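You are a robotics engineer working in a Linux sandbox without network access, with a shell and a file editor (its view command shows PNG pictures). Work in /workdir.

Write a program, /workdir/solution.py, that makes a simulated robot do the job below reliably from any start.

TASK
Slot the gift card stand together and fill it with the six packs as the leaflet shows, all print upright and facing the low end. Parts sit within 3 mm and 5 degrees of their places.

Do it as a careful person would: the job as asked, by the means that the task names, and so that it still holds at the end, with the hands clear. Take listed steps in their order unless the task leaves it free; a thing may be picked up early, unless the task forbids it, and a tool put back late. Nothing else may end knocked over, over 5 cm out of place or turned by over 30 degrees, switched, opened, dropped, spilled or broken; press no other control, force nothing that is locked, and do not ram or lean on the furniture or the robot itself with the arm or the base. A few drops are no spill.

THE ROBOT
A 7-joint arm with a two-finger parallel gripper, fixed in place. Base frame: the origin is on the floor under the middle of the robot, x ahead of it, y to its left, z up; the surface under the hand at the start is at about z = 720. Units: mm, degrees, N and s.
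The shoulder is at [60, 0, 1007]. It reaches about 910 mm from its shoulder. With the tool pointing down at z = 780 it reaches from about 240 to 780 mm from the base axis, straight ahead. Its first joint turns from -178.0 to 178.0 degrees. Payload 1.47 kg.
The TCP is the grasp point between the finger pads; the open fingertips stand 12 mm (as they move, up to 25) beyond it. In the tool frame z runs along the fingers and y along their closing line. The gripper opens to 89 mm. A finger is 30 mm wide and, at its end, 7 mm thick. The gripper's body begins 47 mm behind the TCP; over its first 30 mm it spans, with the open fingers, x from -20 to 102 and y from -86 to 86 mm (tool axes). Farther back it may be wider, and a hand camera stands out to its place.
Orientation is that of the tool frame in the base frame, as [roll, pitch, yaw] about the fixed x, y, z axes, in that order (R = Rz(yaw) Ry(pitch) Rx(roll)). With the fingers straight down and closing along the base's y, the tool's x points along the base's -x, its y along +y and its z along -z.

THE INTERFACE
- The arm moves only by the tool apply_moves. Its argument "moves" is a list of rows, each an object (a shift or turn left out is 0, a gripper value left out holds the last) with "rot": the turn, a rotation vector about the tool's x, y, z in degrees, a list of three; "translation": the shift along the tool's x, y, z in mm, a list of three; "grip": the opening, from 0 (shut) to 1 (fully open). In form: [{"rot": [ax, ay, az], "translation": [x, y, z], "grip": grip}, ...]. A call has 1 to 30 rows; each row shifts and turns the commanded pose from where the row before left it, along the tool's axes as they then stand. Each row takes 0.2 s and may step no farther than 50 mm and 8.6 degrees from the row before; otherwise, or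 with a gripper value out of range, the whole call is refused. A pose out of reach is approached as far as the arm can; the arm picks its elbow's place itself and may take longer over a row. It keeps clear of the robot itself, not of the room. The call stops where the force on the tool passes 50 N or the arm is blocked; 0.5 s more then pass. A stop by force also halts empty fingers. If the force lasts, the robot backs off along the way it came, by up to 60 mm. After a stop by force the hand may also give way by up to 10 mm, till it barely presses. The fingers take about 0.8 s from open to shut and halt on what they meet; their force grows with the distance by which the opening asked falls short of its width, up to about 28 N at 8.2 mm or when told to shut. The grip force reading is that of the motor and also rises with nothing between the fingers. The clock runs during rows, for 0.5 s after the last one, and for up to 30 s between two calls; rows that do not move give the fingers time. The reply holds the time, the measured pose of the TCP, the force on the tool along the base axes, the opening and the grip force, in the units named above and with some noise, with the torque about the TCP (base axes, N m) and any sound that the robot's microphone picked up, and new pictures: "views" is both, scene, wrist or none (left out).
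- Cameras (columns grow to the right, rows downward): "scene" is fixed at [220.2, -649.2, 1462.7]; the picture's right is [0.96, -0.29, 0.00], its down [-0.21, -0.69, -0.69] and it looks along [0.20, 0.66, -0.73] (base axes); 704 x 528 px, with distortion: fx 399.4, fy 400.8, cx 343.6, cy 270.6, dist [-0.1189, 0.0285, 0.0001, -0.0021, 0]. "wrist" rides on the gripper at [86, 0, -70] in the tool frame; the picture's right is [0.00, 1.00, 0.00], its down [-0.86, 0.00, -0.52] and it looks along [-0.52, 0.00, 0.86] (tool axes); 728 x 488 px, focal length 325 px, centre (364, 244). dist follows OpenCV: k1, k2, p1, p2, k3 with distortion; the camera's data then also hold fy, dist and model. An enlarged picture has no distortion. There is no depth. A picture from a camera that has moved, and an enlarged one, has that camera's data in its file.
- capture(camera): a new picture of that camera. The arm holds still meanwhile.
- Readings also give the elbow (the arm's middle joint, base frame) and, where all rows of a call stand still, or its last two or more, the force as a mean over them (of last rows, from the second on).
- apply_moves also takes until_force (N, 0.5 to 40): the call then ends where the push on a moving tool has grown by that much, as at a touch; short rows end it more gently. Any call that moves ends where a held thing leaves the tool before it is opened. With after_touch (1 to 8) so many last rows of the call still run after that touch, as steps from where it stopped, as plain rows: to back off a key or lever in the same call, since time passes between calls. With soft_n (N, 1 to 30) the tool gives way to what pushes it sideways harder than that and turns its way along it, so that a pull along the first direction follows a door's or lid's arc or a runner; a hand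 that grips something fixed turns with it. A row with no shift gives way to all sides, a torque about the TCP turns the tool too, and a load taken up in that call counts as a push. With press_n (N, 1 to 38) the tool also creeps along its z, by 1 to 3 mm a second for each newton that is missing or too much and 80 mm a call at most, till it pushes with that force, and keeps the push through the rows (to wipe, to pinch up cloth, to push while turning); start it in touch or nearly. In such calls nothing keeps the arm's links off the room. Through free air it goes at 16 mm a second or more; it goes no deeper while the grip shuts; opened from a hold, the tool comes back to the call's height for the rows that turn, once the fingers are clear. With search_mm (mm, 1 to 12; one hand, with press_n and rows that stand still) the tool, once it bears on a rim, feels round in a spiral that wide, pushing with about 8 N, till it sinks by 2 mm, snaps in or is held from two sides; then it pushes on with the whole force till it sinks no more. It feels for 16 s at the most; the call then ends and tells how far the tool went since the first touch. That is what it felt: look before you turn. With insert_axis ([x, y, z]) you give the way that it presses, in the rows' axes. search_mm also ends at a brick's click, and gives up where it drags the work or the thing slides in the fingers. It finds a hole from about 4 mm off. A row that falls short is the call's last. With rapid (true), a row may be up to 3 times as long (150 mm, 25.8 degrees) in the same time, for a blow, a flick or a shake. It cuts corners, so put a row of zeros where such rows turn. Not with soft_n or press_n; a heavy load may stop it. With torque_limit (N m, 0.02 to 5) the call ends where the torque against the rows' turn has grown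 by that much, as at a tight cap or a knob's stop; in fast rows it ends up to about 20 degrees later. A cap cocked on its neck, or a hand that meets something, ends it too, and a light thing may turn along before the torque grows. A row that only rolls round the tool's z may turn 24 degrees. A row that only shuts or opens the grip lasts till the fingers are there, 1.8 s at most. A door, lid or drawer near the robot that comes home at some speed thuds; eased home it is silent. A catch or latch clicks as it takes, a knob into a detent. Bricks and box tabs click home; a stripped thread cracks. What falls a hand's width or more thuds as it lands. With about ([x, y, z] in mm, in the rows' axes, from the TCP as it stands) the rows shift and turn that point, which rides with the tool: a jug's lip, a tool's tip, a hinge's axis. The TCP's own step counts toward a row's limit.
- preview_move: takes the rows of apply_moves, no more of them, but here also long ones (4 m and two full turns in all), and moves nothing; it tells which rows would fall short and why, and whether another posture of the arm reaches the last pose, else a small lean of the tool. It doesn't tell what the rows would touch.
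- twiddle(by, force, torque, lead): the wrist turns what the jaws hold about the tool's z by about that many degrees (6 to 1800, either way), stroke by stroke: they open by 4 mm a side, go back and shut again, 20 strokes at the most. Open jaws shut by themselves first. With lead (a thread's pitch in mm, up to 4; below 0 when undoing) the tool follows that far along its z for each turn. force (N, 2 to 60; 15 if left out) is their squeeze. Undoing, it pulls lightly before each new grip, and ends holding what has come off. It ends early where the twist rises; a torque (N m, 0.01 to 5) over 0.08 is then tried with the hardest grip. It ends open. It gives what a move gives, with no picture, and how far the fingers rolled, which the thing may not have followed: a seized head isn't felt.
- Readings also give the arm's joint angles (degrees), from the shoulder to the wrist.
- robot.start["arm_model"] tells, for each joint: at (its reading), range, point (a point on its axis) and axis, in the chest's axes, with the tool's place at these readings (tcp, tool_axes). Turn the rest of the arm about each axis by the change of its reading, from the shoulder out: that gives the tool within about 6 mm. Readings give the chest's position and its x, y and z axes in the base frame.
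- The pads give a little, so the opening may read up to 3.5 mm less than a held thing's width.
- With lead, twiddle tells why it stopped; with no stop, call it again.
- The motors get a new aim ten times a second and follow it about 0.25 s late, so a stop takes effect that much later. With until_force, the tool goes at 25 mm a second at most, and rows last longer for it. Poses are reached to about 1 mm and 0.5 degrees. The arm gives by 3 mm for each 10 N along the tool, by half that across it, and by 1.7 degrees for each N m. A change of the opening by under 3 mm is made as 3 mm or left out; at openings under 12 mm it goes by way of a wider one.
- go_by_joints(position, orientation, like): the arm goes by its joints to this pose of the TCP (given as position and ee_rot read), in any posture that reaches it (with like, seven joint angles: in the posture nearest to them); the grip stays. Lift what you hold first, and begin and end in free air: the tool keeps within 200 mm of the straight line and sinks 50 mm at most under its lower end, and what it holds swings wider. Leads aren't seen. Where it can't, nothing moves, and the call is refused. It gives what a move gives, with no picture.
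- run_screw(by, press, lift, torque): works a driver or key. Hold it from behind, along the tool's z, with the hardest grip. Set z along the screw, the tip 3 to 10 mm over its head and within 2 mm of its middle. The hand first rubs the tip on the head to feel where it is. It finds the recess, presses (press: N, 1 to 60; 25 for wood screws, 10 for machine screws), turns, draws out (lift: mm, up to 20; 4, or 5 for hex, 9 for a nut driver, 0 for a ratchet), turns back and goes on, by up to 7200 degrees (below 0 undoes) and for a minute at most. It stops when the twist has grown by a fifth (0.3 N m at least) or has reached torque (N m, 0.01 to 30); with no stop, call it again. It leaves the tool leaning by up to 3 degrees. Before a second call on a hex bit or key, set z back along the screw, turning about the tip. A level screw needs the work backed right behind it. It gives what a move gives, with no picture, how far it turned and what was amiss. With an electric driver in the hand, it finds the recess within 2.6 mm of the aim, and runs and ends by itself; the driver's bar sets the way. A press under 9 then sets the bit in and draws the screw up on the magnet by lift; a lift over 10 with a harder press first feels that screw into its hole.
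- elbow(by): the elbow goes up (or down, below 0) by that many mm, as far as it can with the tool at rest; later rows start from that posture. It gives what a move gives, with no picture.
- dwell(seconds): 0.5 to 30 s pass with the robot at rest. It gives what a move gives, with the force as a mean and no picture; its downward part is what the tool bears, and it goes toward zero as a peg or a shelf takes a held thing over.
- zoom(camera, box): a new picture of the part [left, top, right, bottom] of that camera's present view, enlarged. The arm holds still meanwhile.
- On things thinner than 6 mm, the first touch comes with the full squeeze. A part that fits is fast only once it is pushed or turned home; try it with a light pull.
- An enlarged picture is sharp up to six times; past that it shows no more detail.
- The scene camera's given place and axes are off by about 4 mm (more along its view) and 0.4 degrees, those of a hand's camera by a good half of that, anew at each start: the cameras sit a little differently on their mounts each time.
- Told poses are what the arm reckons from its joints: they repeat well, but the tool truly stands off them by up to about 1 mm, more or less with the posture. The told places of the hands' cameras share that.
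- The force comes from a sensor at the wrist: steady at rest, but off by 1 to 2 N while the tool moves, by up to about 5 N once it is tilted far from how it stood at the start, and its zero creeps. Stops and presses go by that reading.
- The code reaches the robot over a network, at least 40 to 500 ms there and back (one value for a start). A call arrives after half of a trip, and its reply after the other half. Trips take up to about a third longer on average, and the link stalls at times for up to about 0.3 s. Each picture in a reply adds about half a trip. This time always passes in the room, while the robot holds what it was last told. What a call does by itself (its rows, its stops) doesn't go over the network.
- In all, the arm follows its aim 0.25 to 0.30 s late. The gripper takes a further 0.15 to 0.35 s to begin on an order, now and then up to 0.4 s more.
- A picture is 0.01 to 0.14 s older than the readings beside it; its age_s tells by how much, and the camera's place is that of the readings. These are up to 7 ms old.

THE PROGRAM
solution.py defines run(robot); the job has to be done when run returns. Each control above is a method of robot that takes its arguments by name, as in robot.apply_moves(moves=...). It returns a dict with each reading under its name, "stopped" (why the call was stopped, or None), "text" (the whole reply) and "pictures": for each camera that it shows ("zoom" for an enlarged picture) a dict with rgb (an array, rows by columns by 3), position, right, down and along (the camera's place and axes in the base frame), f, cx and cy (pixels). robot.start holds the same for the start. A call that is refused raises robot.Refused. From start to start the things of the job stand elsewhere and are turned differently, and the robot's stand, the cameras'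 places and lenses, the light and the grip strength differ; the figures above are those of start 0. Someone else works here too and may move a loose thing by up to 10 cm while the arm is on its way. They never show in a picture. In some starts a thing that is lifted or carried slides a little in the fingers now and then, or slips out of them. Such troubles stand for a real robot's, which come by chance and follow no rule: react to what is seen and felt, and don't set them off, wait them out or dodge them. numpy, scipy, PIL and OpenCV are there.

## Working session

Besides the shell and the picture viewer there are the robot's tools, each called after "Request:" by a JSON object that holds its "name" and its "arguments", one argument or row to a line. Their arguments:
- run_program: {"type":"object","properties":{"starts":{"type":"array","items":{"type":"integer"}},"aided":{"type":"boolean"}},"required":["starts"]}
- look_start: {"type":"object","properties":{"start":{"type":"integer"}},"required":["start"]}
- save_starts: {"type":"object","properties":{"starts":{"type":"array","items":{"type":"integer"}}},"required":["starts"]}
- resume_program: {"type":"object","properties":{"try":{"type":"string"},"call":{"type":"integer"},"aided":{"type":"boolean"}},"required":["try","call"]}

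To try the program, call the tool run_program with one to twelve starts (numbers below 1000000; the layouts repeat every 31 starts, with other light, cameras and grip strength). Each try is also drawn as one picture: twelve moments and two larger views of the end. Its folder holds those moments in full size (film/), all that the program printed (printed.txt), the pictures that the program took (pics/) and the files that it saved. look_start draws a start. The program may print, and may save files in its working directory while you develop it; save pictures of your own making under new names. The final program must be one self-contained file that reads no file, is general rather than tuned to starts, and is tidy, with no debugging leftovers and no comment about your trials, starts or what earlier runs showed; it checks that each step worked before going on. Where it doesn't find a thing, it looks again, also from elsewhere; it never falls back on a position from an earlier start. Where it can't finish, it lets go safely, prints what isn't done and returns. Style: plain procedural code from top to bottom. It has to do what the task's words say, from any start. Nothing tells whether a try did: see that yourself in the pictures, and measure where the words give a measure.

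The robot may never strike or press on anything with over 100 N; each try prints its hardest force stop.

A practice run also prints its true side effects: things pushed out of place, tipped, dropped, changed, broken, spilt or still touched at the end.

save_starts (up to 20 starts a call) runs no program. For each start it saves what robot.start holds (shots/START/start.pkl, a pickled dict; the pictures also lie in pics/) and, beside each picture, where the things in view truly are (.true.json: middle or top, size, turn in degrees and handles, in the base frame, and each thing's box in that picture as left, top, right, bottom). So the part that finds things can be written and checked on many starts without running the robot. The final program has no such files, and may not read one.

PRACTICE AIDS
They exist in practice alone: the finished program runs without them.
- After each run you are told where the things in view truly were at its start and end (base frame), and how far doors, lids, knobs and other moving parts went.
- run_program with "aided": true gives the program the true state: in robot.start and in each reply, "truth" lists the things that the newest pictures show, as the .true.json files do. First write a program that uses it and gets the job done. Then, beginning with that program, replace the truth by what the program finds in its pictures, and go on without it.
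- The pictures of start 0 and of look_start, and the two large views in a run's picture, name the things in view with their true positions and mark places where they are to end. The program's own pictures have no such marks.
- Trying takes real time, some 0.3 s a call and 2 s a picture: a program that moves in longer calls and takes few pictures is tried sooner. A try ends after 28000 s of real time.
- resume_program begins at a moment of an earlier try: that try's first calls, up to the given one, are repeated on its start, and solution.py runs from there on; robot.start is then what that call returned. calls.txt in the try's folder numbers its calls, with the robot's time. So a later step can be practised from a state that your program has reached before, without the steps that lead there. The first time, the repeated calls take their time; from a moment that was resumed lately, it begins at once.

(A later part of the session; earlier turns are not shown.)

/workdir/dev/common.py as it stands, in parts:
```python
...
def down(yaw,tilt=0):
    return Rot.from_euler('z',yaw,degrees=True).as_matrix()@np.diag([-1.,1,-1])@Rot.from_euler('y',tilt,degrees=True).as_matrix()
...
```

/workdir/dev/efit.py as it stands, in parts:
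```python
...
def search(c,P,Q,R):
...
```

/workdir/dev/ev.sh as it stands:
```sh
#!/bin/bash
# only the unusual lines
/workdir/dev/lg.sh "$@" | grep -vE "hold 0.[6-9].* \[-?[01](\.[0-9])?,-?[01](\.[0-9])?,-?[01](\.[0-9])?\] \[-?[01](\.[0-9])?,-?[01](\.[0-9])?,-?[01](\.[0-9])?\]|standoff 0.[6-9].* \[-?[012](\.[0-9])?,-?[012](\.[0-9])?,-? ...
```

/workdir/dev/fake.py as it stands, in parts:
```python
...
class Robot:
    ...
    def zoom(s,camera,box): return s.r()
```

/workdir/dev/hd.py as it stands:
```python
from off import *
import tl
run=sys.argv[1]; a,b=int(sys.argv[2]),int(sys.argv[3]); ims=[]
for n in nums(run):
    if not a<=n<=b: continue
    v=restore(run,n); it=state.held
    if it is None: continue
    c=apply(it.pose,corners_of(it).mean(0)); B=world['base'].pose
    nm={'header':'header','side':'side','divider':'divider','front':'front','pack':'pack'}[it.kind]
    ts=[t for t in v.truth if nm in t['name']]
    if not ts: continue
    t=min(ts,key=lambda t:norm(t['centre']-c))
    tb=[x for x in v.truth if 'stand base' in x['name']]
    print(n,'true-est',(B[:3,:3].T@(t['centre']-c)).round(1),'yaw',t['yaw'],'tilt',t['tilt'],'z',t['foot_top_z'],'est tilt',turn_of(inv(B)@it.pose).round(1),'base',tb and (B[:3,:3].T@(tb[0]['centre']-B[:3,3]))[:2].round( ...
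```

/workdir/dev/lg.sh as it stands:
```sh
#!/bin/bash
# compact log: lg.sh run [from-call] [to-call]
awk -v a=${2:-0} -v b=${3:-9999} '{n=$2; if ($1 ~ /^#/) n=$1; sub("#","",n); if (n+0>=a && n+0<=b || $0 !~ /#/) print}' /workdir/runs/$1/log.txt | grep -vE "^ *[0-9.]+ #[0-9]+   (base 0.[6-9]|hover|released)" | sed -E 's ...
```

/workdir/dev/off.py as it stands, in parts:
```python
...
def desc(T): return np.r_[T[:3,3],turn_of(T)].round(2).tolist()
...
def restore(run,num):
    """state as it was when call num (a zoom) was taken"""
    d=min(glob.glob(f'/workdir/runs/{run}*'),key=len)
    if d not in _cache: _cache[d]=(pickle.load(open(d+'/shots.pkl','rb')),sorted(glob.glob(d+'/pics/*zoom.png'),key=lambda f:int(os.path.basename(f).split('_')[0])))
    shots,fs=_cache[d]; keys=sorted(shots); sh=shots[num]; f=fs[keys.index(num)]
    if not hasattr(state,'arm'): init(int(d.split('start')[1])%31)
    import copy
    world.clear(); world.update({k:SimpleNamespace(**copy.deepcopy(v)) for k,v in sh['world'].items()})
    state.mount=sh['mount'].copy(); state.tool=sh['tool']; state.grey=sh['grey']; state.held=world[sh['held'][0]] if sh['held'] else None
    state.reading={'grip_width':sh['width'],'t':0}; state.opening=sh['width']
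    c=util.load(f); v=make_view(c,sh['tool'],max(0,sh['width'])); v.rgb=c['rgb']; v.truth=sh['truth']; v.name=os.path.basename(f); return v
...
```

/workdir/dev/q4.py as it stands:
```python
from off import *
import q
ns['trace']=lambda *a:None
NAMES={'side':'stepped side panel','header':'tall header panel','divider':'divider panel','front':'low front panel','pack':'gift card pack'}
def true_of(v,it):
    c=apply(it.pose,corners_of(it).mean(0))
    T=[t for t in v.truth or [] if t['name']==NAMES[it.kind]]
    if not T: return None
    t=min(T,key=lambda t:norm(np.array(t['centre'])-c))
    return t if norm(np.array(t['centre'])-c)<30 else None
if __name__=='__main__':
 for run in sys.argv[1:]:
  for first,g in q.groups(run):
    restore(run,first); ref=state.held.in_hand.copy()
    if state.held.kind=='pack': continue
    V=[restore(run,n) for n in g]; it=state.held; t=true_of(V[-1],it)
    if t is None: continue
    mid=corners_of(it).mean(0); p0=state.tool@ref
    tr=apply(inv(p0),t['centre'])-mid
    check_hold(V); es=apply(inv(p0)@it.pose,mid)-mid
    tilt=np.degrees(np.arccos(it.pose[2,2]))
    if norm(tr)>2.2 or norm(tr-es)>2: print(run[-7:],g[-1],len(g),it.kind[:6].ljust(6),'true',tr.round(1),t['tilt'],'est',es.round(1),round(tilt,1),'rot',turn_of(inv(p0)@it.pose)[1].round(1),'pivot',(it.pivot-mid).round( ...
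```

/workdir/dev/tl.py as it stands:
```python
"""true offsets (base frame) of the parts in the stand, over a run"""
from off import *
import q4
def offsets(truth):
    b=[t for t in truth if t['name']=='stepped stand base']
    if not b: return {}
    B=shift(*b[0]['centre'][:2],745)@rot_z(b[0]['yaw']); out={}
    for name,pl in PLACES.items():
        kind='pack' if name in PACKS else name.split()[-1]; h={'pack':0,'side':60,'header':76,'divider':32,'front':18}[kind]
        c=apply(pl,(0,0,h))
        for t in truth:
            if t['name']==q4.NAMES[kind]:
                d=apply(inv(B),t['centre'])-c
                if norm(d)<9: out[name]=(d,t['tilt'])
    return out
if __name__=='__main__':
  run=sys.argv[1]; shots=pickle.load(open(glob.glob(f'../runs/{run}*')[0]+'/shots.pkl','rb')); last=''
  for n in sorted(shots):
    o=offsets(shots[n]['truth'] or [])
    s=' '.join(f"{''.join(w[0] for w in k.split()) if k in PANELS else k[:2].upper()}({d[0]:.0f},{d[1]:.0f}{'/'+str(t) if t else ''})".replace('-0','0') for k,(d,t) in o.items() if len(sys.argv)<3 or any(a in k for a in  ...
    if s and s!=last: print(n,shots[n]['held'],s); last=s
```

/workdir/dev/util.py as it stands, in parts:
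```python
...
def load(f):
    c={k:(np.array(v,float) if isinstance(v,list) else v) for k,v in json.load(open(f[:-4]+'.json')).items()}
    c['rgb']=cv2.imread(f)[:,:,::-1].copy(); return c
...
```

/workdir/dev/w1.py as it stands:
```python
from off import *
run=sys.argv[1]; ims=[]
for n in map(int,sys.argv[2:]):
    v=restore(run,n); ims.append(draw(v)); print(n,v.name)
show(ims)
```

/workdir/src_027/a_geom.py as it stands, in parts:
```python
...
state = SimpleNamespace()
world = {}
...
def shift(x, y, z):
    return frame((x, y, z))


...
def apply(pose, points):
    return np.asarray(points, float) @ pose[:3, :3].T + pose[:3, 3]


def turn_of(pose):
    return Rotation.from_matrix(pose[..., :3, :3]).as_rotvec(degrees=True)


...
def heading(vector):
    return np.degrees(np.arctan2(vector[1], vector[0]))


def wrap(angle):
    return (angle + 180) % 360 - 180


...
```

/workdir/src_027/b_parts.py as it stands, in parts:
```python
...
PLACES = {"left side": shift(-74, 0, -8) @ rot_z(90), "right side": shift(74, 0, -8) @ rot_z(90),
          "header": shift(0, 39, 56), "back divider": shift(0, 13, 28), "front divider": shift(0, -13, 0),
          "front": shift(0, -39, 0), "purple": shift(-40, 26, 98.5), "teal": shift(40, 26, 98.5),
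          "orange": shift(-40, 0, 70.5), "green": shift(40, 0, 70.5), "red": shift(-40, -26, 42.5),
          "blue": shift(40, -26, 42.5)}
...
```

```bash
cd /workdir/dev; cat > s1.py <<'EOF'
from off import *
import re
for d in sorted(glob.glob('../runs/02[4-7]_*')):
    run=os.path.basename(d)
    if not os.path.exists(d+'/shots.pkl'): continue
    shots=pickle.load(open(d+'/shots.pkl','rb')); keys=sorted(shots); part=None
    for l in open(d+'/log.txt'):
        if 'PART' in l: part=l.split('PART ')[1].split(' w4')[0]
        m=re.search(r'#(\d+)\s+down.*?e\[(.*?)\]',l)
        if m and part in ('left side','right side'):
            n=int(m[1]); e=eval(m[2]); k=[x for x in keys if x<n][-1]; k2=[x for x in keys if x>n][0]
            sh=shots[k]; 
            if not sh['truth'] or not sh['held']: continue
            W=shots[k2]['world']; B=W['base']['pose']
            tr=[t for x in keys if k-3<x<=k for t in shots[x]['truth']]
            # estimate in use during the descent
            ih=W[part]['in_hand']; est=sh['tool']@ih; c=apply(est,(0,0,60))
            ts=[t for t in tr if 'side' in t['name'] and norm(t['centre']-c)<15]; tb=[t for t in tr if 'stand base' in t['name']]
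            if not ts or not tb: continue
            t=ts[-1]; b=tb[-1]
            ds=B[:3,:3].T@(t['centre']-c); db=B[:3,:3].T@(np.array(b['centre'])-B[:3,3])
            print(f"{run:12s} {part[0]} #{n:3d} {'RIM' if e[2]>4 else '   '} e{np.round(e,1)} side{ds.round(1)} base{db[:2].round(1)} rel{((ds-db)[:2]+e[:2]).round(1)} tilt{t['tilt']} yaw{wrap(t['yaw']-heading(est[:2,0])):.1f} byaw{wrap(b['yaw']-heading(B[:2,0])):.1f} sl{turn_of(inv(B@PLACES[part])@est).round(1)}")
EOF
python3 s1.py > /tmp/s1.txt; grep RIM /tmp/s1.txt; grep -v RIM /tmp/s1.txt | head -40
```

```text
024_start14  r # 88 RIM e[0.5 0.1 7.6] side[ 0.2 -1.2 -1.3] base[ 0.3 -0.5] rel[ 0.4 -0.6] tilt0 yaw-89.8 byaw-0.0 sl[-0.2 -0.2 -0.2]
024_start24  l # 95 RIM e[-0.6  0.3  7.4] side[ 1.   1.4 -8.1] base[0.2 0.1] rel[0.2 1.7] tilt6 yaw-89.9 byaw-0.0 sl[ 0.  -7.7  0.9]
024_start29  r # 88 RIM e[-0.3  0.2  8.6] side[-1.4 -1.  -1.7] base[-1.2 -0.7] rel[-0.5 -0.1] tilt0 yaw-90.0 byaw-0.0 sl[0.1 0.2 0. ]
025_start19  l # 60 RIM e[0.1 3.2 5.2] side[ 0.7 -0.3 -1.8] base[ 0.7 -0.1] rel[0.2 3.1] tilt0 yaw-90.0 byaw-0.2 sl[ 0.1 -0.1 -0.3]
025_start21  r # 88 RIM e[-0.2 -0.3  7.8] side[-1.6 -1.1 -0.1] base[-0.9 -1. ] rel[-0.9 -0.4] tilt0 yaw-90.5 byaw-0.2 sl[ 0.2 -0.1  0.2]
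025_start27  r # 88 RIM e[0.4 2.4 5.7] side[ 0.6 -0.5 -0.4] base[ 0.7 -1.1] rel[0.3 3. ] tilt0 yaw-89.7 byaw-0.0 sl[-0.  -0.  -0.3]
025_start30  r # 88 RIM e[-0.3  0.   8.3] side[-0.5 -1.3 -0.7] base[-0.7 -1.7] rel[-0.1  0.4] tilt0 yaw-90.3 byaw0.0 sl[0.2 0.  0.3]
026_start30  r # 91 RIM e[0.1 0.4 8. ] side[-1.1 -1.4 -1.1] base[-0.9 -2. ] rel[-0.   1.1] tilt0 yaw-90.1 byaw0.0 sl[-0.2 -0.2  0.1]
026_start34  l # 60 RIM e[0.4 0.3 8. ] side[-0.5 -0.3 -0.8] base[-0.7  0.4] rel[ 0.6 -0.4] tilt0 yaw-89.8 byaw0.2 sl[-0.3 -0.  -0. ]
026_start51  l # 60 RIM e[0.5 0.5 7.9] side[ 0.5 -0.5  0.5] base[0.9 0.1] rel[ 0.1 -0.2] tilt0 yaw-90.0 byaw-0.1 sl[-0.1  0.1 -0.1]
026_start52  r #119 RIM e[0.4 0.7 8.6] side[ 0.4  0.1 -0.8] base[ 0.4 -0.3] rel[0.4 1.2] tilt0 yaw-89.8 byaw0.1 sl[ 0.2  0.1 -0.1]
026_start52  r #253 RIM e[ 0.3 -0.1  7.8] side[ 0.4 -0.2 -1.6] base[-0.2  0.3] rel[ 0.8 -0.6] tilt0 yaw-89.7 byaw0.1 sl[ 0.2  0.1 -0.1]
026_start52  r #264 RIM e[-0.3  0.7  8.2] side[ 0.5  0.4 -1.9] base[0.1 0.5] rel[0.1 0.6] tilt5 yaw-89.6 byaw0.2 sl[-1.8  4.  -0.2]
027_start52  l # 80 RIM e[ 0.3 -0.4  8.5] side[ 1.3  0.2 -2. ] base[ 0.7 -0.3] rel[0.9 0. ] tilt0 yaw-90.4 byaw-0.0 sl[-0.2  0.1  0.4]
027_start52  l # 91 RIM e[0.5 1.  7.8] side[ 0.7  0.  -1.6] base[0.  0.4] rel[1.2 0.6] tilt4 yaw-90.3 byaw-0.0 sl[-0.   3.6  0.3]
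027_start52  l #102 RIM e[0.3 0.6 8.6] side[ 0.2 -0.1 -1.4] base[-0.   0.4] rel[0.5 0.1] tilt4 yaw-90.4 byaw-0.0 sl[-1.   3.4  0.4]
027_start52  l #113 RIM e[-0.1  0.7  8.1] side[ 1.1 -0.  -1.7] base[0.1 0.3] rel[0.9 0.4] tilt5 yaw-90.3 byaw-0.0 sl[-1.2  4.5  0.4]
027_start65  l # 60 RIM e[0.9 0.5 8.2] side[ 0.1  0.1 -1.6] base[0.6 0.7] rel[ 0.4 -0.1] tilt0 yaw-90.2 byaw0.0 sl[-0.  -0.2  0.3]
027_start65  r # 92 RIM e[0.2 2.4 5.6] side[ 0.3  0.1 -0.5] base[0.7 0.6] rel[-0.2  1.8] tilt0 yaw-90.0 byaw0.1 sl[0.1 0.4 0.1]
027_start67  r # 92 RIM e[-0.3  0.1  8.6] side[ 0.1  0.3 -1.2] base[-0.3  0.5] rel[ 0.1 -0.1] tilt0 yaw-89.7 byaw-0.1 sl[-0.3  0.  -0.4]
027_start72  r # 92 RIM e[0.5 0.9 7.9] side[ 1.6 -1.  -0.6] base[ 0.6 -0.9] rel[1.4 0.8] tilt1 yaw-90.2 byaw-0.0 sl[-0.2 -0.3  0.2]
027_start82  r # 91 RIM e[0.2 0.2 7. ] side[0.5 0.5 0.1] base[0.1 0.7] rel[ 0.5 -0.1] tilt0 yaw-90.3 byaw-0.1 sl[-0.1  0.2  0.2]
027_start82  r #102 RIM e[-0.2  0.5  6.3] side[ 0.7  0.4 -1.3] base[0.3 0.9] rel[0.2 0. ] tilt5 yaw-89.9 byaw-0.1 sl[ 0.4  4.7 -0.2]
027_start88  l # 62 RIM e[-0.1  0.6  8.6] side[ 0.9 -1.8 -0.7] base[ 0.5 -1.6] rel[0.3 0.4] tilt0 yaw-89.7 byaw0.1 sl[-0.2 -0.2 -0.2]
024_start1   l # 60     e[-0.3  1.   0.4] side[ 0.4 -0.3 -1.7] base[0.2 0.2] rel[-0.1  0.5] tilt0 yaw-90.4 byaw-0.0 sl[-0.1 -0.2  0.4]
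024_start1   r # 88     e[-0.   0.1  0.9] side[-0.1 -0.3 -1.3] base[ 0. -0.] rel[-0.1 -0.2] tilt3 yaw-90.0 byaw0.0 sl[-0.2  2.5  0. ]
024_start14  l # 60     e[-0.2 -0.   0.6] side[ 1.  -0.9 -1.4] base[ 0.5 -0.8] rel[ 0.2 -0.1] tilt0 yaw-90.1 byaw-0.1 sl[-0.   0.1 -0. ]
024_start23  l # 79     e[0.1 0.6 0.1] side[ 1.1  0.4 -0.3] base[0.4 0.9] rel[0.7 0.1] tilt0 yaw-89.9 byaw-0.0 sl[ 0.  -0.  -0.1]
024_start23  r #107     e[-0.1 -0.5  0.8] side[ 0.6  0.5 -0.5] base[0.4 0.4] rel[ 0.1 -0.5] tilt0 yaw-89.9 byaw0.0 sl[-0.2  0.1 -0.1]
024_start24  r #124     e[-0.2 -0.   0.6] side[ 0.3 -0.7 -1. ] base[-0.2 -0.1] rel[ 0.3 -0.6] tilt0 yaw-89.9 byaw0.1 sl[-0.2 -0.1 -0. ]
024_start29  l # 60     e[-0.6  0.2  0.1] side[-1.  -0.9 -1.1] base[-1.  -0.8] rel[-0.5  0.1] tilt0 yaw-90.1 byaw-0.1 sl[-0.3 -0.  -0. ]
024_start29  r # 99     e[-0.1 -0.2  0.4] side[-0.2 -1.5 -1.5] base[-0.7 -1.2] rel[ 0.4 -0.5] tilt2 yaw-89.6 byaw-0.3 sl[-0.5  2.4 -0.7]
024_start4   l # 60     e[-0.2  0.2  0.6] side[-0.4 -0.7 -0.1] base[-0.1 -0.8] rel[-0.5  0.4] tilt0 yaw-90.4 byaw-0.0 sl[ 0.2 -0.1  0.3]
024_start4   r # 88     e[-0.3  0.1  0.2] side[-0.4 -0.6 -0.1] base[-0.2 -0.7] rel[-0.4  0.2] tilt0 yaw-90.0 byaw0.0 sl[ 0.1 -0.   0.1]
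025_start15  l # 60     e[-0.3  0.4  0.5] side[ 1.4  1.2 -0.5] base[0.8 1.6] rel[ 0.3 -0. ] tilt0 yaw-90.1 byaw0.1 sl[0.1 0.  0.2]
025_start15  r # 88     e[-0.1 -0.1  0.1] side[ 1.7  1.3 -0.5] base[1.3 1.3] rel[ 0.4 -0.1] tilt0 yaw-89.8 byaw0.2 sl[ 0.2 -0.   0. ]
025_start16  l # 60     e[0.3 0.3 0.3] side[-0.6 -1.6 -0.8] base[-0.8 -0.6] rel[ 0.5 -0.7] tilt0 yaw-89.9 byaw0.3 sl[ 0.1 -0.1  0.2]
025_start16  r # 89     e[-0.3  0.5  0.2] side[-1.1 -1.3 -0.7] base[-1.1 -1.3] rel[-0.3  0.5] tilt0 yaw-90.0 byaw0.3 sl[0.  0.1 0.3]
025_start17  l # 93     e[-0.2 -0.1 -0. ] side[ 2.3  0.1 -0.2] base[1.2 1. ] rel[ 0.9 -1.1] tilt0 yaw-89.7 byaw0.3 sl[-0.2 -0.  -0.1]
025_start17  r #153     e[-0.1  0.1  0.8] side[ 1.7  0.4 -0.8] base[0.8 0.1] rel[0.7 0.4] tilt0 yaw-89.6 byaw0.3 sl[-0.   0.1 -0.1]
025_start19  r # 90     e[0.1 0.4 0.4] side[ 1.  -0.2 -1.3] base[ 0.8 -0. ] rel[0.2 0.3] tilt0 yaw-90.1 byaw-0.0 sl[-0.  -0.1  0. ]
025_start21  l # 60     e[-0.   0.5  0.8] side[-1.4 -1.1  0.4] base[-1.  -1.9] rel[-0.4  1.3] tilt0 yaw-90.3 byaw-0.3 sl[-0.  -0.4  0.1]
025_start22  l # 79     e[ 0.2  0.1 -0.2] side[ 0.5  0.2 -0.8] base[0.3 0.9] rel[ 0.3 -0.6] tilt0 yaw-89.7 byaw-0.0 sl[-0.1 -0.3 -0.3]
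025_start22  r #107     e[0.1 0.2 0.5] side[ 0.9  0.4 -0.8] base[0.5 1. ] rel[ 0.5 -0.5] tilt0 yaw-89.7 byaw0.0 sl[-0.3 -0.2 -0.3]
025_start25  l # 79     e[-0.3 -0.1  0.9] side[ 1.5 -1.   0.2] base[ 0.5 -0.4] rel[ 0.7 -0.7] tilt0 yaw-89.6 byaw0.1 sl[-0.1 -0.1 -0.3]
025_start25  r #107     e[-0.2  0.2  0.4] side[ 0.6 -1.4  0.3] base[ 0.6 -0.8] rel[-0.2 -0.3] tilt0 yaw-89.6 byaw0.1 sl[-0.  -0.1 -0.3]
025_start26  l # 77     e[-0.2  0.1  0.3] side[-0.  -0.8 -0.5] base[-0.  -0.7] rel[-0.2 -0. ] tilt0 yaw-90.5 byaw-0.1 sl[0.3 0.4 0.4]
025_start26  r #105     e[-0.5  0.  -0.2] side[ 0.2 -0.7  0. ] base[-0.2 -0.4] rel[-0.1 -0.3] tilt0 yaw-90.2 byaw-0.1 sl[0.1 0.1 0.1]
025_start27  l # 60     e[-0.2  0.3  1.1] side[ 0.4 -0.9 -0. ] base[ 0.7 -1.1] rel[-0.5  0.5] tilt0 yaw-90.2 byaw-0.0 sl[0.1 0.1 0.1]
025_start27  r # 99     e[ 0.2 -0.   0.4] side[ 0.8 -0.4 -0.5] base[ 0.8 -0.4] rel[0.2 0. ] tilt2 yaw-90.4 byaw0.0 sl[-0.4  1.9 -0.6]
025_start28  l # 60     e[-0.2  0.5  0.9] side[ 2.1 -0.7 -0.3] base[1.6 0.1] rel[ 0.3 -0.2] tilt0 yaw-90.0 byaw0.0 sl[-0.   0.2  0. ]
025_start28  r # 88     e[0.4 0.4 0.6] side[ 1.5 -0.6 -0.3] base[ 1.5 -0.1] rel[ 0.4 -0.1] tilt0 yaw-90.1 byaw0.1 sl[0.1 0.2 0.2]
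025_start30  l # 60     e[0.7 0.7 0.3] side[-0.4 -1.6 -1.6] base[-0.7 -1.7] rel[1.  0.8] tilt0 yaw-90.3 byaw-0.0 sl[-0.1 -0.1  0.2]
025_start30  l #515     e[-0.4  0.4  0.6] side[-1.1 -1.4 -0.9] base[-0.8 -1.7] rel[-0.7  0.7] tilt0 yaw-89.9 byaw0.0 sl[ 0.2 -0.2 -0.1]
026_start17  l # 62     e[0.  0.2 0.8] side[ 1.4  0.3 -0.5] base[0.7 0.8] rel[ 0.7 -0.3] tilt0 yaw-90.1 byaw0.0 sl[ 0.1 -0.2  0.1]
026_start17  r # 91     e[0.1 0.5 1. ] side[ 1.   0.6 -0.8] base[0.9 0.6] rel[0.2 0.5] tilt0 yaw-89.9 byaw0.1 sl[-0.1 -0.2  0. ]
026_start30  l # 62     e[-0.2  0.6  0.4] side[-0.7 -1.5 -0.8] base[-0.6 -2.1] rel[-0.3  1.1] tilt1 yaw-89.9 byaw-0.1 sl[-0.2  0.5 -0.1]
026_start31  l # 62     e[-0.2  0.2  0. ] side[ 0.6  0.3 -0.7] base[0.1 0.3] rel[0.3 0.2] tilt0 yaw-90.3 byaw-0.1 sl[-0.3  0.   0.1]
026_start31  r # 91     e[-0.5  0.2  0.4] side[ 0.  -0.1 -1.1] base[-0.3  0.4] rel[-0.2 -0.3] tilt0 yaw-90.1 byaw-0.0 sl[ 0.  -0.1  0.1]
026_start34  l # 71     e[-0.4 -0.1  0.5] side[-0.7 -0.6 -1. ] base[-0.2  0.2] rel[-0.9 -0.9] tilt5 yaw-90.3 byaw0.6 sl[ 0.7  5.2 -0.1]
026_start34  r #102     e[-0.   0.4  0.7] side[-1.  -0.3 -0.5] base[-0.5 -0.4] rel[-0.5  0.5] tilt0 yaw-90.2 byaw0.7 sl[ 0.1 -0.1 -0.2]
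026_start36  l # 62     e[ 0.4 -0.4  0.6] side[-0.9 -0.9 -0.4] base[-0.5 -0.1] rel[ 0.  -1.2] tilt0 yaw-89.9 byaw0.0 sl[-0.2  0.  -0.1]
026_start36  r # 92     e[-0.2 -0.2  0.4] side[-0.1 -1.1 -0.4] base[-0.1 -0.5] rel[-0.2 -0.8] tilt0 yaw-89.4 byaw0.1 sl[-0.2  0.2 -0.4]
026_start38  l # 62     e[-0.3  0.7  0.8] side[-0.3 -0.4 -1.1] base[-0.3  0. ] rel[-0.3  0.3] tilt0 yaw-90.2 byaw-0.1 sl[ 0.2 -0.3  0. ]
```

```bash
cd /workdir/dev; python3 - <<'EOF'
from off import *
m,calls=pickle.load(open('../runs/027_start82/calls.pkl','rb'))
v=restore('027_start82',116); print([ (t['name'],t['centre'],t['tilt']) for t in v.truth if 'side' in t['name'] or 'base' in t['name']])
v=restore('027_start82',124); print([ (t['name'],t['centre'],t['tilt']) for t in v.truth if 'side' in t['name'] or 'base' in t['name']])
B=world['base'].pose; ih=state.held.in_hand
for c in calls:
    if 116<c['n']<128 or 266<c['n']<275:
        T=shift(*c['at']); T[:3,:3]=Rotation.from_euler('xyz',c['rot'],degrees=True).as_matrix()
        H=inv(B)@T@ih
        print(c['n'],c['name'],len(c['args'].get('moves',[])),c['t'],np.round(c['joints']),desc(H) if c['n']<200 else desc(inv(B)@T), [l for l in c['text'].split('\n') if 'force' in l or 'sound' in l][:1])
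EOF
W=170 ./lg.sh 027_start82 250 310
```

```text
[('stepped side panel', [510.0, -101.0, 797.0], 0), ('stepped side panel', [511.0, -250.0, 797.0], 0), ('stepped stand base', [510.0, -175.0, 771.0], 0)]
[('stepped side panel', [510.0, -101.0, 797.0], 0), ('stepped side panel', [511.0, -253.0, 797.0], 3), ('stepped stand base', [510.0, -175.0, 771.0], 0)]
117 apply_moves 3 227.8 [-59.  31.  -2.  87.  18.  56. 110.] [360.66, -50.28, 23.57, 0.2, 0.08, -89.89] ['contact_force: [-0.2, -0.4, 0.3]']
118 apply_moves 15 231.7 [-58.  35.  -2.  88.  18.  52. 110.] [360.18, -40.06, -16.08, -0.18, 0.15, -90.42] ['contact_force: [-0.3, -0.4, 0.2]']
119 apply_moves 2 233.4 [-58.  35.  -2.  88.  18.  51. 110.] [360.28, -40.16, -15.98, -0.18, 0.15, -90.42] ['contact_force: [-0.3, -0.5, 0.2]']
120 apply_moves 8 235.9 [-57.  32.  -3.  86.  18.  56. 111.] [360.08, -40.91, 18.54, -0.26, 0.07, -90.42] ['contact_force: [-0.2, -0.4, -0.6]']
121 apply_moves 8 238.6 [-57.  30.  -5.  65.  16.  78. 117.] [360.43, -41.05, 168.54, -0.26, 0.07, -90.42] ['contact_force: [-0.1, -0.3, -0.6]']
122 go_by_joints 0 241.0 [-30.  18.   1.  80.  13.  90.  59.] [-0.23, 39.03, 168.78, -0.18, -0.12, -0.12] ['contact_force: [0.4, -0.3, -1.0]']
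123 apply_moves 3 242.4 [-30.  17.   0.  86.  13.  84.  57.] [0.13, 39.04, 134.41, 0.3, 0.18, 0.35] ['contact_force: [0.4, -0.3, -1.1]']
127 apply_moves 2 246.3 [-32.  19.   0.  84.  15.  87.  57.] [-2.61, 40.33, 137.88, 0.3, 2.78, -0.15] ['contact_force: [0.5, -0.4, -1.0]']
269 apply_moves 2 489.4 [-25.  22.  -3. 110.   1.  48. 152.] [74.39, 30.64, 93.42, -126.72, 127.54, -0.3] ['contact_force: [-0.1, -0.3, -0.4]']
270 apply_moves 10 492.3 [-24.  18.  -4. 108.   1.  54. 152.] [74.81, 30.83, 138.62, -126.72, 127.54, -0.3] ['contact_force: [-0.1, -0.1, -0.7]']
271 apply_moves 4 494.3 [-24.  14.  -4. 103.   1.  63. 152.] [74.93, 30.41, 198.82, -126.72, 127.54, -0.3] ['contact_force: [-0.1, -0.2, -0.8]']
272 go_by_joints 0 496.6 [-43. -12.   0. 127.  25.  62.  92.] [56.82, -81.05, 254.4, -148.38, 77.62, 29.14] ['contact_force: [-0.2, -0.5, -0.2]']
273 apply_moves 2 497.9 [-42. -12.   0. 127.  25.  62.  92.] [56.82, -80.95, 254.4, -148.38, 77.49, 29.08] ['contact_force: [-0.2, -0.5, -0.1]']
 457.0 #250 standoff 0.77 [0.8,-0.3,0.1] [0.2,0,0.1]
 465.6 #253 gripped 4.00 26.10
 470.0 #258 hold 0.74 [-0.2,0.2,-0.1] [0.2,0,0.2]
 475.7 #262 hold 0.75 [0,0.2,-0.7] [-0.1,-0.1,0]
 484.5 #265 down 0 e[-0.2,-0.1,0.1] r[0.2,-0.2,-0.2] F[0.4,0,0.2] T[0.02,0.06,-0.01] w4.0 
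 484.5 #268 hold 0.76 [-0.1,0,0.3] [0,0.1,0.1]
 484.5 #268 above 0.42
 497.9 #274 placed left side 0.58 [-0.2,-0.1,0] [0,-0.1,-0.1]
 497.9 #274 placed right side 0.62 [-0.1,0.4,-0.1] [-3.5,0,-0.1]
 506.0 #277 placed left side 0.62 [-0.5,-0.1,0.2] [0.2,0,0.2]
 506.0 #277 placed right side 0.60 [-0.3,0.1,0.2] [-3.5,0,-0.1]
 506.0 #277 PART right side w4 z[0,0,-1] cam[-1,0,0] plumb4
 519.0 #282 standoff 0.79 [0.5,-0.4,0.1] [0,0,0]
 527.3 #285 gripped 4.00 25.90
 531.8 #290 hold 0.74 [-0.3,0.3,-0.2] [0,0.1,0.2]
 537.3 #294 hold 0.71 [0.2,0.1,0.2] [0,-0.2,0]
 546.3 #297 down 0 e[0.3,0.3,0.9] r[-0.1,-0.2,0.1] F[0.4,0.3,-0.6] T[0.09,0.06,0] w4.0 
 546.3 #300 hold 0.73 [0.1,0.1,-0.2] [0.2,0.2,0]
 546.3 #300 above 1.22
 559.5 #306 placed left side 0.59 [-0.2,-0.1,0] [0,0,-0.1]
 559.5 #306 placed right side 0.61 [-0.1,-0.4,-0.2] [-0.1,0,-0.1]
 559.5 #306 PART header None
```

```bash
cd /workdir/dev; W=130 ./lg.sh 027_start69 205 300 | grep -v "touch r" | head -50;  python3 hd.py 027_start69 205 400 | cut -c1-120; grep -l "BASE MOVED" ../runs/02*/log.txt
```

```text
 354.8 #209 standoff 0.87 [-0.3,0.8,0.1] [-0.3,0,0]
 362.3 #212 gripped 4.00 19.80
 372.6 #219 rise -19.15 63
 375.8 #222 rise 0.54 63
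 382.9 #225 down 0 e[-0.2,0.3,20.1] r[0.1,0,0.3] F[-0.1,0.3,1.1] T[0.02,-0.09,0.02] w4.0 STOP
 388.4 #228 down 3 e[3.3,-0.5,9.4] r[0.1,0,-0.2] F[-0.3,0,0.9] T[-0.01,-0.08,0.04] w4.0 STOP
 393.3 #231 down -3 e[-1.7,0.2,9.7] r[0,0.1,0.2] F[2.1,0.1,1] T[-0.01,-0.05,0.04] w4.0 STOP
 398.6 #234 down 6 e[7,0,9.4] r[-0.1,0.2,-0.1] F[-2.2,1,0.8] T[0.03,0.03,0] w4.0 STOP
 404.0 #237 down -6 e[-1,0.1,11.6] r[0.2,-0.7,-0.2] F[0,-0.1,0.1] T[0,-0.06,0.02] w4.0 STOP
 409.6 #240 down 9 e[9.8,0,8.4] r[0.1,0.2,-0.2] F[-0.3,0.3,0.9] T[-0.02,-0.03,0.05] w4.0 STOP
 409.6 #242 rise 5.29 63
 409.6 #242 above 22.12
 413.7 #245 rise 1.98 63
 420.9 #248 down 0 e[-0.3,0.1,20.5] r[0,0.2,0.2] F[0.1,0,0.4] T[0,-0.05,0.02] w4.0 STOP
 425.8 #251 down 3 e[3.2,0.2,19.3] r[0.1,-0.3,-0.3] F[0,0,0] T[0.01,-0.04,0.02] w4.0 STOP
 430.6 #254 down -3 e[-3.3,-0.1,20.3] r[0,0.2,0.1] F[0,0,1.1] T[0.01,-0.09,0] w4.0 STOP
 436.0 #257 down 6 e[6.6,0.2,17.6] r[0.1,-0.3,0.2] F[0,-0.4,0.2] T[0.04,-0.06,-0.05] w4.0 STOP
 441.2 #260 down -6 e[-5.8,-0.1,19.9] r[0,0.4,-0.3] F[-0.1,0.3,0.6] T[0.01,-0.04,0.02] w4.0 STOP
 447.6 #263 down 9 e[9.4,0.3,8.6] r[-0.3,-0.4,0.2] F[1.2,0.2,0] T[0.03,-0.11,-0.02] w4.0 STOP
 447.6 #265 rise 10.46 63
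 447.6 #265 above 33.00
 451.4 #268 rise 2.22 63
 458.6 #271 down 0 e[0.2,0.2,19.9] r[0.1,0.3,-0.1] F[-0.8,0.4,0.1] T[-0.02,-0.12,0.06] w4.0 STOP
 463.5 #274 down 3 e[2.6,0.6,18.7] r[0,-0.2,0.3] F[-0.1,0.6,0.2] T[0.01,-0.08,0.02] w4.0 STOP
 468.3 #277 down -3 e[-2.8,-0.1,20] r[0.2,0,-0.1] F[-0.1,0.5,0.3] T[0.03,-0.09,0] w4.0 STOP
 473.6 #280 down 6 e[6.4,0.2,16.8] r[0.2,0.1,-0.1] F[-0.5,0,-0.2] T[0.02,-0.07,0.02] w4.0 STOP
 479.8 #283 down -6 e[-5.6,0,3.6] r[-0.2,0.3,-0.2] F[-0.3,0.6,-0.2] T[0.01,-0.07,0.04] w4.0 STOP
 479.8 #285 rise 25.59 63
 479.8 #285 above 67.44
 482.7 #288 rise 8.06 63
 489.1 #291 down 0 e[0.4,1.2,38] r[-0.2,-0.1,-0.1] F[-0.5,0,0.3] T[0.02,-0.13,0.02] w4.0 STOP
 495.4 #294 down 3 e[3.7,0,20.9] r[0.2,0,0.5] F[0,-0.1,0.9] T[-0.03,-0.05,0.05] w4.0 STOP
 500.1 #297 down -3 e[-2.8,0.5,23] r[-0.3,0.2,-0.2] F[0.2,-0.5,1.1] T[0.04,-0.09,-0.01] w4.0 STOP
 505.5 #300 down 6 e[6.4,-0.4,20.4] r[0.3,-0.1,0] F[0.2,-0.6,0.9] T[0,-0.06,0.02] w4.0 STOP
218 true-est [  0.2   1.4 -21. ] yaw -91.0 tilt 1 z [944.0, 982.0] est tilt [-0.2 -0.1  0.2] base [0.7 1. ]
219 true-est [  0.2   0.5 -21. ] yaw -91.0 tilt 1 z [944.0, 982.0] est tilt [-0.1 -0.1 -0.2] base [0.7 1. ]
221 true-est [-1.9 -0.   1.1] yaw -90.0 tilt 8 z [785.0, 845.0] est tilt [0.1 0.1 0.2] base [0.4 0.4]
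222 true-est [-1.9  0.1  1.1] yaw -90.0 tilt 8 z [786.0, 845.0] est tilt [ 0.   0.1 -0.1] base [0.4 0.4]
241 true-est [-2.3 -0.9 10.2] yaw -89.0 tilt 13 z [745.0, 821.0] est tilt [ 0.1  0.2 -0.2] base [ 1.1 -1.8]
242 true-est [-2.3 -0.2 10.2] yaw -89.0 tilt 13 z [745.0, 821.0] est tilt [0.1 0.2 0.2] base [ 1.1 -1.8]
244 true-est [-2.2 -0.7  3.5] yaw -89.0 tilt 13 z [779.0, 855.0] est tilt [0.1 4.2 0.2] base [ 1.1 -1.8]
245 true-est [-2.2 -0.2  3.5] yaw -89.0 tilt 13 z [779.0, 855.0] est tilt [0.1 4.2 0.4] base [ 1.1 -1.8]
264 true-est [-1.7  0.3 19.3] yaw -89.0 tilt 18 z [746.0, 836.0] est tilt [-0.3 -0.4  0.2] base [-0.   0.8]
265 true-est [-1.7  0.3 19.3] yaw -89.0 tilt 18 z [746.0, 836.0] est tilt [-0.2 -0.4  0.3] base [-0.   0.8]
267 true-est [-1.7  0.6  4.8] yaw -90.0 tilt 18 z [774.0, 863.0] est tilt [0.1 7.7 0.3] base [-0.   0.8]
268 true-est [-1.7 -0.1  4.8] yaw -90.0 tilt 18 z [774.0, 863.0] est tilt [ 0.1  7.7 -0. ] base [-0.   0.8]
284 true-est [ 5.9  0.  46.1] yaw -89.0 tilt 36 z [746.0, 882.0] est tilt [-0.2  0.3 -0.2] base [-0.2 -0.1]
285 true-est [ 5.9 -0.4 46.1] yaw -89.0 tilt 36 z [746.0, 882.0] est tilt [-0.2  0.3 -0.6] base [-0.2 -0.1]
287 true-est [ 2.6 -0.4 13. ] yaw -89.0 tilt 36 z [759.0, 895.0] est tilt [-0.1 19.6 -0.5] base [-0.2 -0.1]
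288 true-est [ 2.6 -0.3 13. ] yaw -89.0 tilt 36 z [759.0, 895.0] est tilt [-0.1 19.6 -0.3] base [-0.2 -0.1]
307 true-est [-3.  -2.   9.3] yaw -89.0 tilt 14 z [746.0, 824.0] est tilt [ 0.1  0.2 -0. ] base [-0.2 -0.4]
308 true-est [-2.  -1.4  9.3] yaw -89.0 tilt 14 z [746.0, 824.0] est tilt [0.1 0.2 0.3] base [-0.2 -0.4]
313 true-est [-1.6  1.9  2.5] yaw -179.0 tilt 10 z [747.0, 812.0] est tilt [  0.3  -0.3 -90.4] base [-0.2 -0.4]
314 true-est [-1.1  1.9  2.5] yaw -179.0 tilt 10 z [747.0, 812.0] est tilt [  0.3  -0.3 -90.2] base [-0.2 -0.4]
333 true-est [-1.2  1.2  3.1] yaw -91.0 tilt 10 z [953.0, 1021.0] est tilt [-0.4  0.2 -0.7] base [-0.2 -0.4]
334 true-est [-1.2  0.8  3.1] yaw -91.0 tilt 10 z [954.0, 1021.0] est tilt [-0.4  0.2 -1. ] base [-0.2 -0.4]
336 true-est [-2.7  0.7  3.2] yaw -90.0 tilt 10 z [784.0, 852.0] est tilt [-0.1  0.3 -0.6] base [ 0.6 -0. ]
337 true-est [-2.7  0.3  3.2] yaw -90.0 tilt 10 z [784.0, 852.0] est tilt [-0.1  0.3 -0.7] base [ 0.6 -0. ]
356 true-est [-2.1 -0.5  5.1] yaw -90.0 tilt 11 z [745.0, 815.0] est tilt [-0.  -0.  -0.7] base [ 0.1 -0.1]
357 true-est [-2.1 -0.2  5.1] yaw -90.0 tilt 11 z [745.0, 815.0] est tilt [-0.1 -0.  -0.4] base [ 0.1 -0.1]
359 true-est [-1.7 -0.1  0.6] yaw -90.0 tilt 11 z [780.0, 850.0] est tilt [-0.   2.4 -0.4] base [ 0.1 -0.1]
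360 true-est [-1.7 -0.   0.6] yaw -90.0 tilt 11 z [780.0, 850.0] est tilt [-0.   2.4 -0.4] base [ 0.1 -0.1]
379 true-est [-1.6 -0.8 -3. ] yaw -90.0 tilt 7 z [745.0, 802.0] est tilt [ 0.1  0.5 -0.8] base [-0.  -0.2]
380 true-est [-1.6 -0.4 -3. ] yaw -90.0 tilt 7 z [745.0, 802.0] est tilt [ 0.1  0.5 -0.6] base [-0.  -0.2]
382 true-est [-1.8 -0.2  1.3] yaw -90.0 tilt 6 z [787.0, 842.0] est tilt [ 0.2 -1.2 -0.6] base [ 1.  -0.2]
383 true-est [-1.8 -0.2  1.3] yaw -90.0 tilt 6 z [787.0, 842.0] est tilt [ 0.2 -1.2 -0.6] base [ 1.  -0.2]
399 true-est [ -0.7   1.1 -10. ] yaw -90.0 tilt 0 z [745.0, 781.0] est tilt [ 0.2 -0.1 -0.7] base [-5.2 -0.4]
400 true-est [ -0.7   0.7 -10. ] yaw -90.0 tilt 0 z [745.0, 781.0] est tilt [ 0.2 -0.1 -0.9] base [-5.2 -0.4]
../runs/027_start69/log.txt
```

```bash
cd /workdir/dev; W=130 ./ev.sh 027_start69 395 | head -70; python3 tl.py 027_start69 | tail -n +8 | cut -c1-150 | head -40
```

```text
 661.1 #395 down 6 e[6.4,0.4,9.5] F[-0.2,0.7,0.8] w4.0 STOP
 666.6 #398 down -6 e[-6.1,0.3,9.1] F[0.3,-0.5,0.5] w4.0 STOP
 666.6 #400 rise -7.86 63
 666.6 #400 above 5.22
 677.6 #406 base 0.59 [2,-1.1,0] [0,0,-1.4]
 677.6 #406 placed left side 0.39 [1.9,1.6,-0.1] [-2.6,-0.1,-0.2]
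 677.6 #406 placed right side 0.50 [0.8,0.1,0.1] [-5.4,0,0]
 677.6 #406 placed header 0.38 [0.1,-0.2,0.5] [0.1,-0.1,-0.1]
 685.2 #409 base 0.51 [0.1,0.3,0] [0,0,0.1]
 685.2 #409 placed left side 0.36 [-0.2,0.8,0.8] [-5.5,0,0.1]
 685.2 #409 placed right side 0.39 [1.7,-0.3,-0.1] [-5.7,-0.2,0.1]
 685.2 #409 placed header 0.44 [-5.1,-0.1,1.7] [0.1,-2.1,0.1]
 735.2 #437 base 0.42 [0.2,-0.3,-0.1] [0,0,0]
 735.2 #437 BASE MOVED [-7.4,-0.6,0.1] [0.1,0.1,0]
 735.2 #437 found left side [0.16,0.23,0.52,0.53,0.49,0.53,0.56] [69.3,23.3,36.3] [-1.1,-0.6,90.7]
 735.2 #437 print teal [nan nan 0 0] 0 False
 735.2 #437 print orange [nan nan 0 0] 0 False
 735.2 #437 print green [nan nan 0 0] 0 False
 735.2 #437 print red [nan nan 0 0] 0 False
 735.2 #437 print blue [nan nan 0 0] 0 False
 790.7 #465 found right side [0.21,0.21,0.49,0.52,0.52,0.36,0.33] [71.2,-2.8,7.8] [-1.7,-1.1,89.6]
 790.7 #465 print teal [nan nan 0 0] 0 False
 790.7 #465 print orange [nan nan 0 0] 0 False
 790.7 #465 print green [nan nan 0 0] 0 False
 790.7 #465 print red [nan nan 0 0] 0 False
 790.7 #465 print blue [nan nan 0 0] 0 False
 790.7 #465 PART left side None
264 ['front'] ls(1,0/1) rs(1,-1/1) h(3,-1) bd(1,-1) fd(0,-1)
267 ['front'] ls(1,0) rs(0,-1) h(2,-1) bd(1,-1) fd(0,-1)
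284 ['front'] ls(0,1) rs(1,0) h(2,0) bd(1,0) fd(1,0)
307 ['front'] ls(1,1) rs(1,0/1) h(2,0) bd(1,0) fd(0,0)
313 ['front'] ls(0,1) rs(0,0) h(2,0) bd(1,0) fd(0,0)
356 ['front'] ls(0,1) rs(0,0) h(0,0) bd(-1,0) fd(0,0)
359 ['front'] ls(0,1) rs(-1,0) h(0,0) bd(-1,0) fd(0,0)
379 ['front'] ls(3,1/2) rs(3,0/2) h(4,0) bd(2,0) fd(2,0)
382 ['front'] ls(3,0/2) rs(2,0/2) h(4,0) bd(2,0) fd(2,0)
399 ['front'] ls(-2,1/2) rs(-2,0/2) h(-3,0) bd(-2,0) fd(-1,1) f(-2,1)
406 [] ls(-2,1/2) rs(-2,1/2) h(-2,0) bd(-2,0/1) fd(-1,0) f(0,1)
```

```bash
cd /workdir/dev; python3 w1.py 027_start69 218 221 284 244
```

```text
218 254_zoom.png
221 257_zoom.png
284 325_zoom.png
244 282_zoom.png
```

View /workdir/dev/a.png

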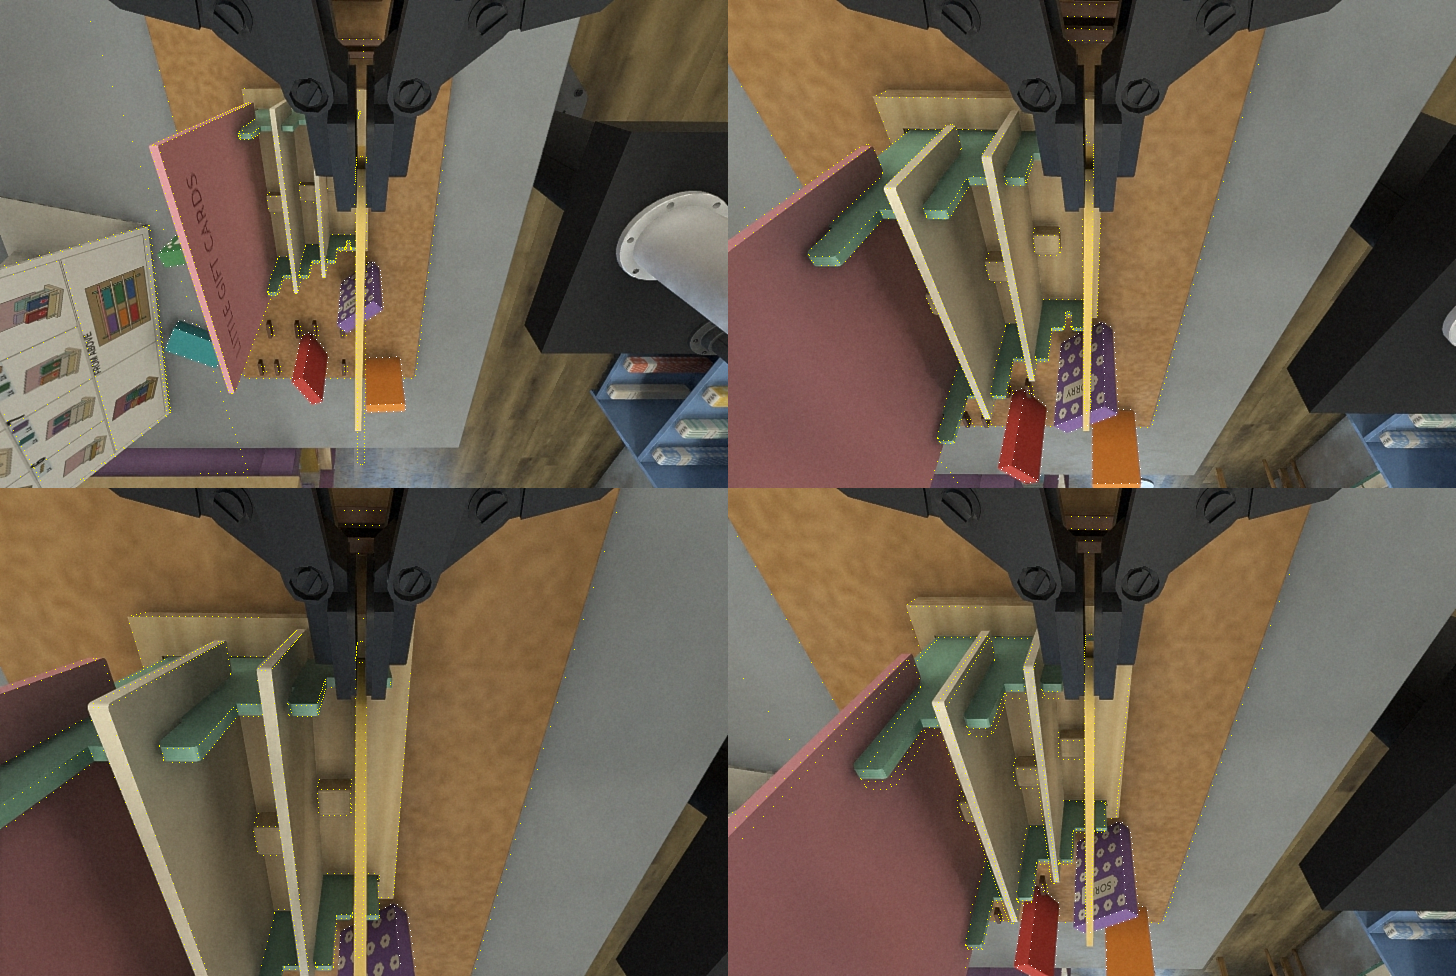

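```bash
cd /workdir/dev; cat > k1.py <<'EOF'
"""collect held low-panel cases with truth: whole view number, following zoom number"""
from off import *
cases=[]
for d in sorted(glob.glob('../runs/02[2-7]_*')):
    run=os.path.basename(d)
    if not os.path.exists(d+'/shots.pkl'): continue
    shots=pickle.load(open(d+'/shots.pkl','rb')); keys=sorted(shots); ref=None
    fs=sorted(glob.glob(d+'/pics/*zoom.png'),key=lambda f:int(os.path.basename(f).split('_')[0]))
    for i,n in enumerate(keys):
        sh=shots[n]
        if not sh['held'] or not sh['truth']: ref=None; continue
        nm=sh['held'][0]; w=sh['world'][nm]
        if w['kind'] not in ('divider','front'): continue
        f=json.load(open(fs[i].replace('.png','.json')))
        if ref is None: ref=w['in_hand'].copy()
        fx=f.get('f') or f.get('focal') 
        cases.append((run,n,nm,fx,ref))
pickle.dump(cases,open('/tmp/low.pkl','wb'))
import collections
print(len(cases),collections.Counter((c[0][:3],round(c[3]/100)) for c in cases))
EOF
python3 k1.py; sed -n 1,30p util.py
```

```text
844 Counter({('025', 3): 101, ('025', 16): 99, ('027', 3): 95, ('027', 16): 86, ('026', 3): 81, ('026', 16): 81, ('022', 3): 66, ('022', 16): 66, ('024', 3): 56, ('024', 16): 56, ('023', 3): 24, ('023', 16): 24, ('027', 14): 8, ('027', 15): 1})
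import json,cv2,numpy as np,glob,re
from scipy.spatial.transform import Rotation as Rot
def load(f):
    c={k:(np.array(v,float) if isinstance(v,list) else v) for k,v in json.load(open(f[:-4]+'.json')).items()}
    c['rgb']=cv2.imread(f)[:,:,::-1].copy(); return c
def proj(c,P):
    d=np.atleast_2d(P)-c['position']
    z=d@c['along']; x=(d@c['right'])/z; y=(d@c['down'])/z
    if 'dist' in c:
        k1,k2,p1,p2,k3=c['dist']; r=x*x+y*y; g=1+k1*r+k2*r*r+k3*r**3
        x,y=x*g+2*p1*x*y+p2*(r+2*x*x),y*g+p1*(r+2*y*y)+2*p2*x*y
    return np.c_[c['cx']+c['f']*x,c['cy']+c.get('fy',c['f'])*y]
def ortho(c,o,ex,ey,xr,yr,s,grid=10):
    X,Y=np.meshgrid(np.arange(xr[0],xr[1],1/s),np.arange(yr[1],yr[0],-1/s))
    P=np.array(o)+X.reshape(-1,1)*np.array(ex)+Y.reshape(-1,1)*np.array(ey)
    m=(proj(c,P)-0.5).reshape(*X.shape,2).astype(np.float32)
    im=cv2.remap(np.ascontiguousarray(c['rgb'][:,:,::-1]),m[...,0],m[...,1],cv2.INTER_CUBIC)
    if grid:
        for x in range(int(np.ceil(xr[0]/grid))*grid,int(xr[1]),grid):
            px=int(round((x-xr[0])*s)); im[::4,px]=(0,0,255); cv2.putText(im,str(x),(px+1,10),0,0.35,(255,255,255),1)
        for y in range(int(np.ceil(yr[0]/grid+1e-6))*grid,int(yr[1]),grid):
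            py=int(round((yr[1]-y)*s)); im[py,::4]=(0,0,255); cv2.putText(im,str(y),(0,py-2),0,0.35,(255,255,255),1)
    return im
```

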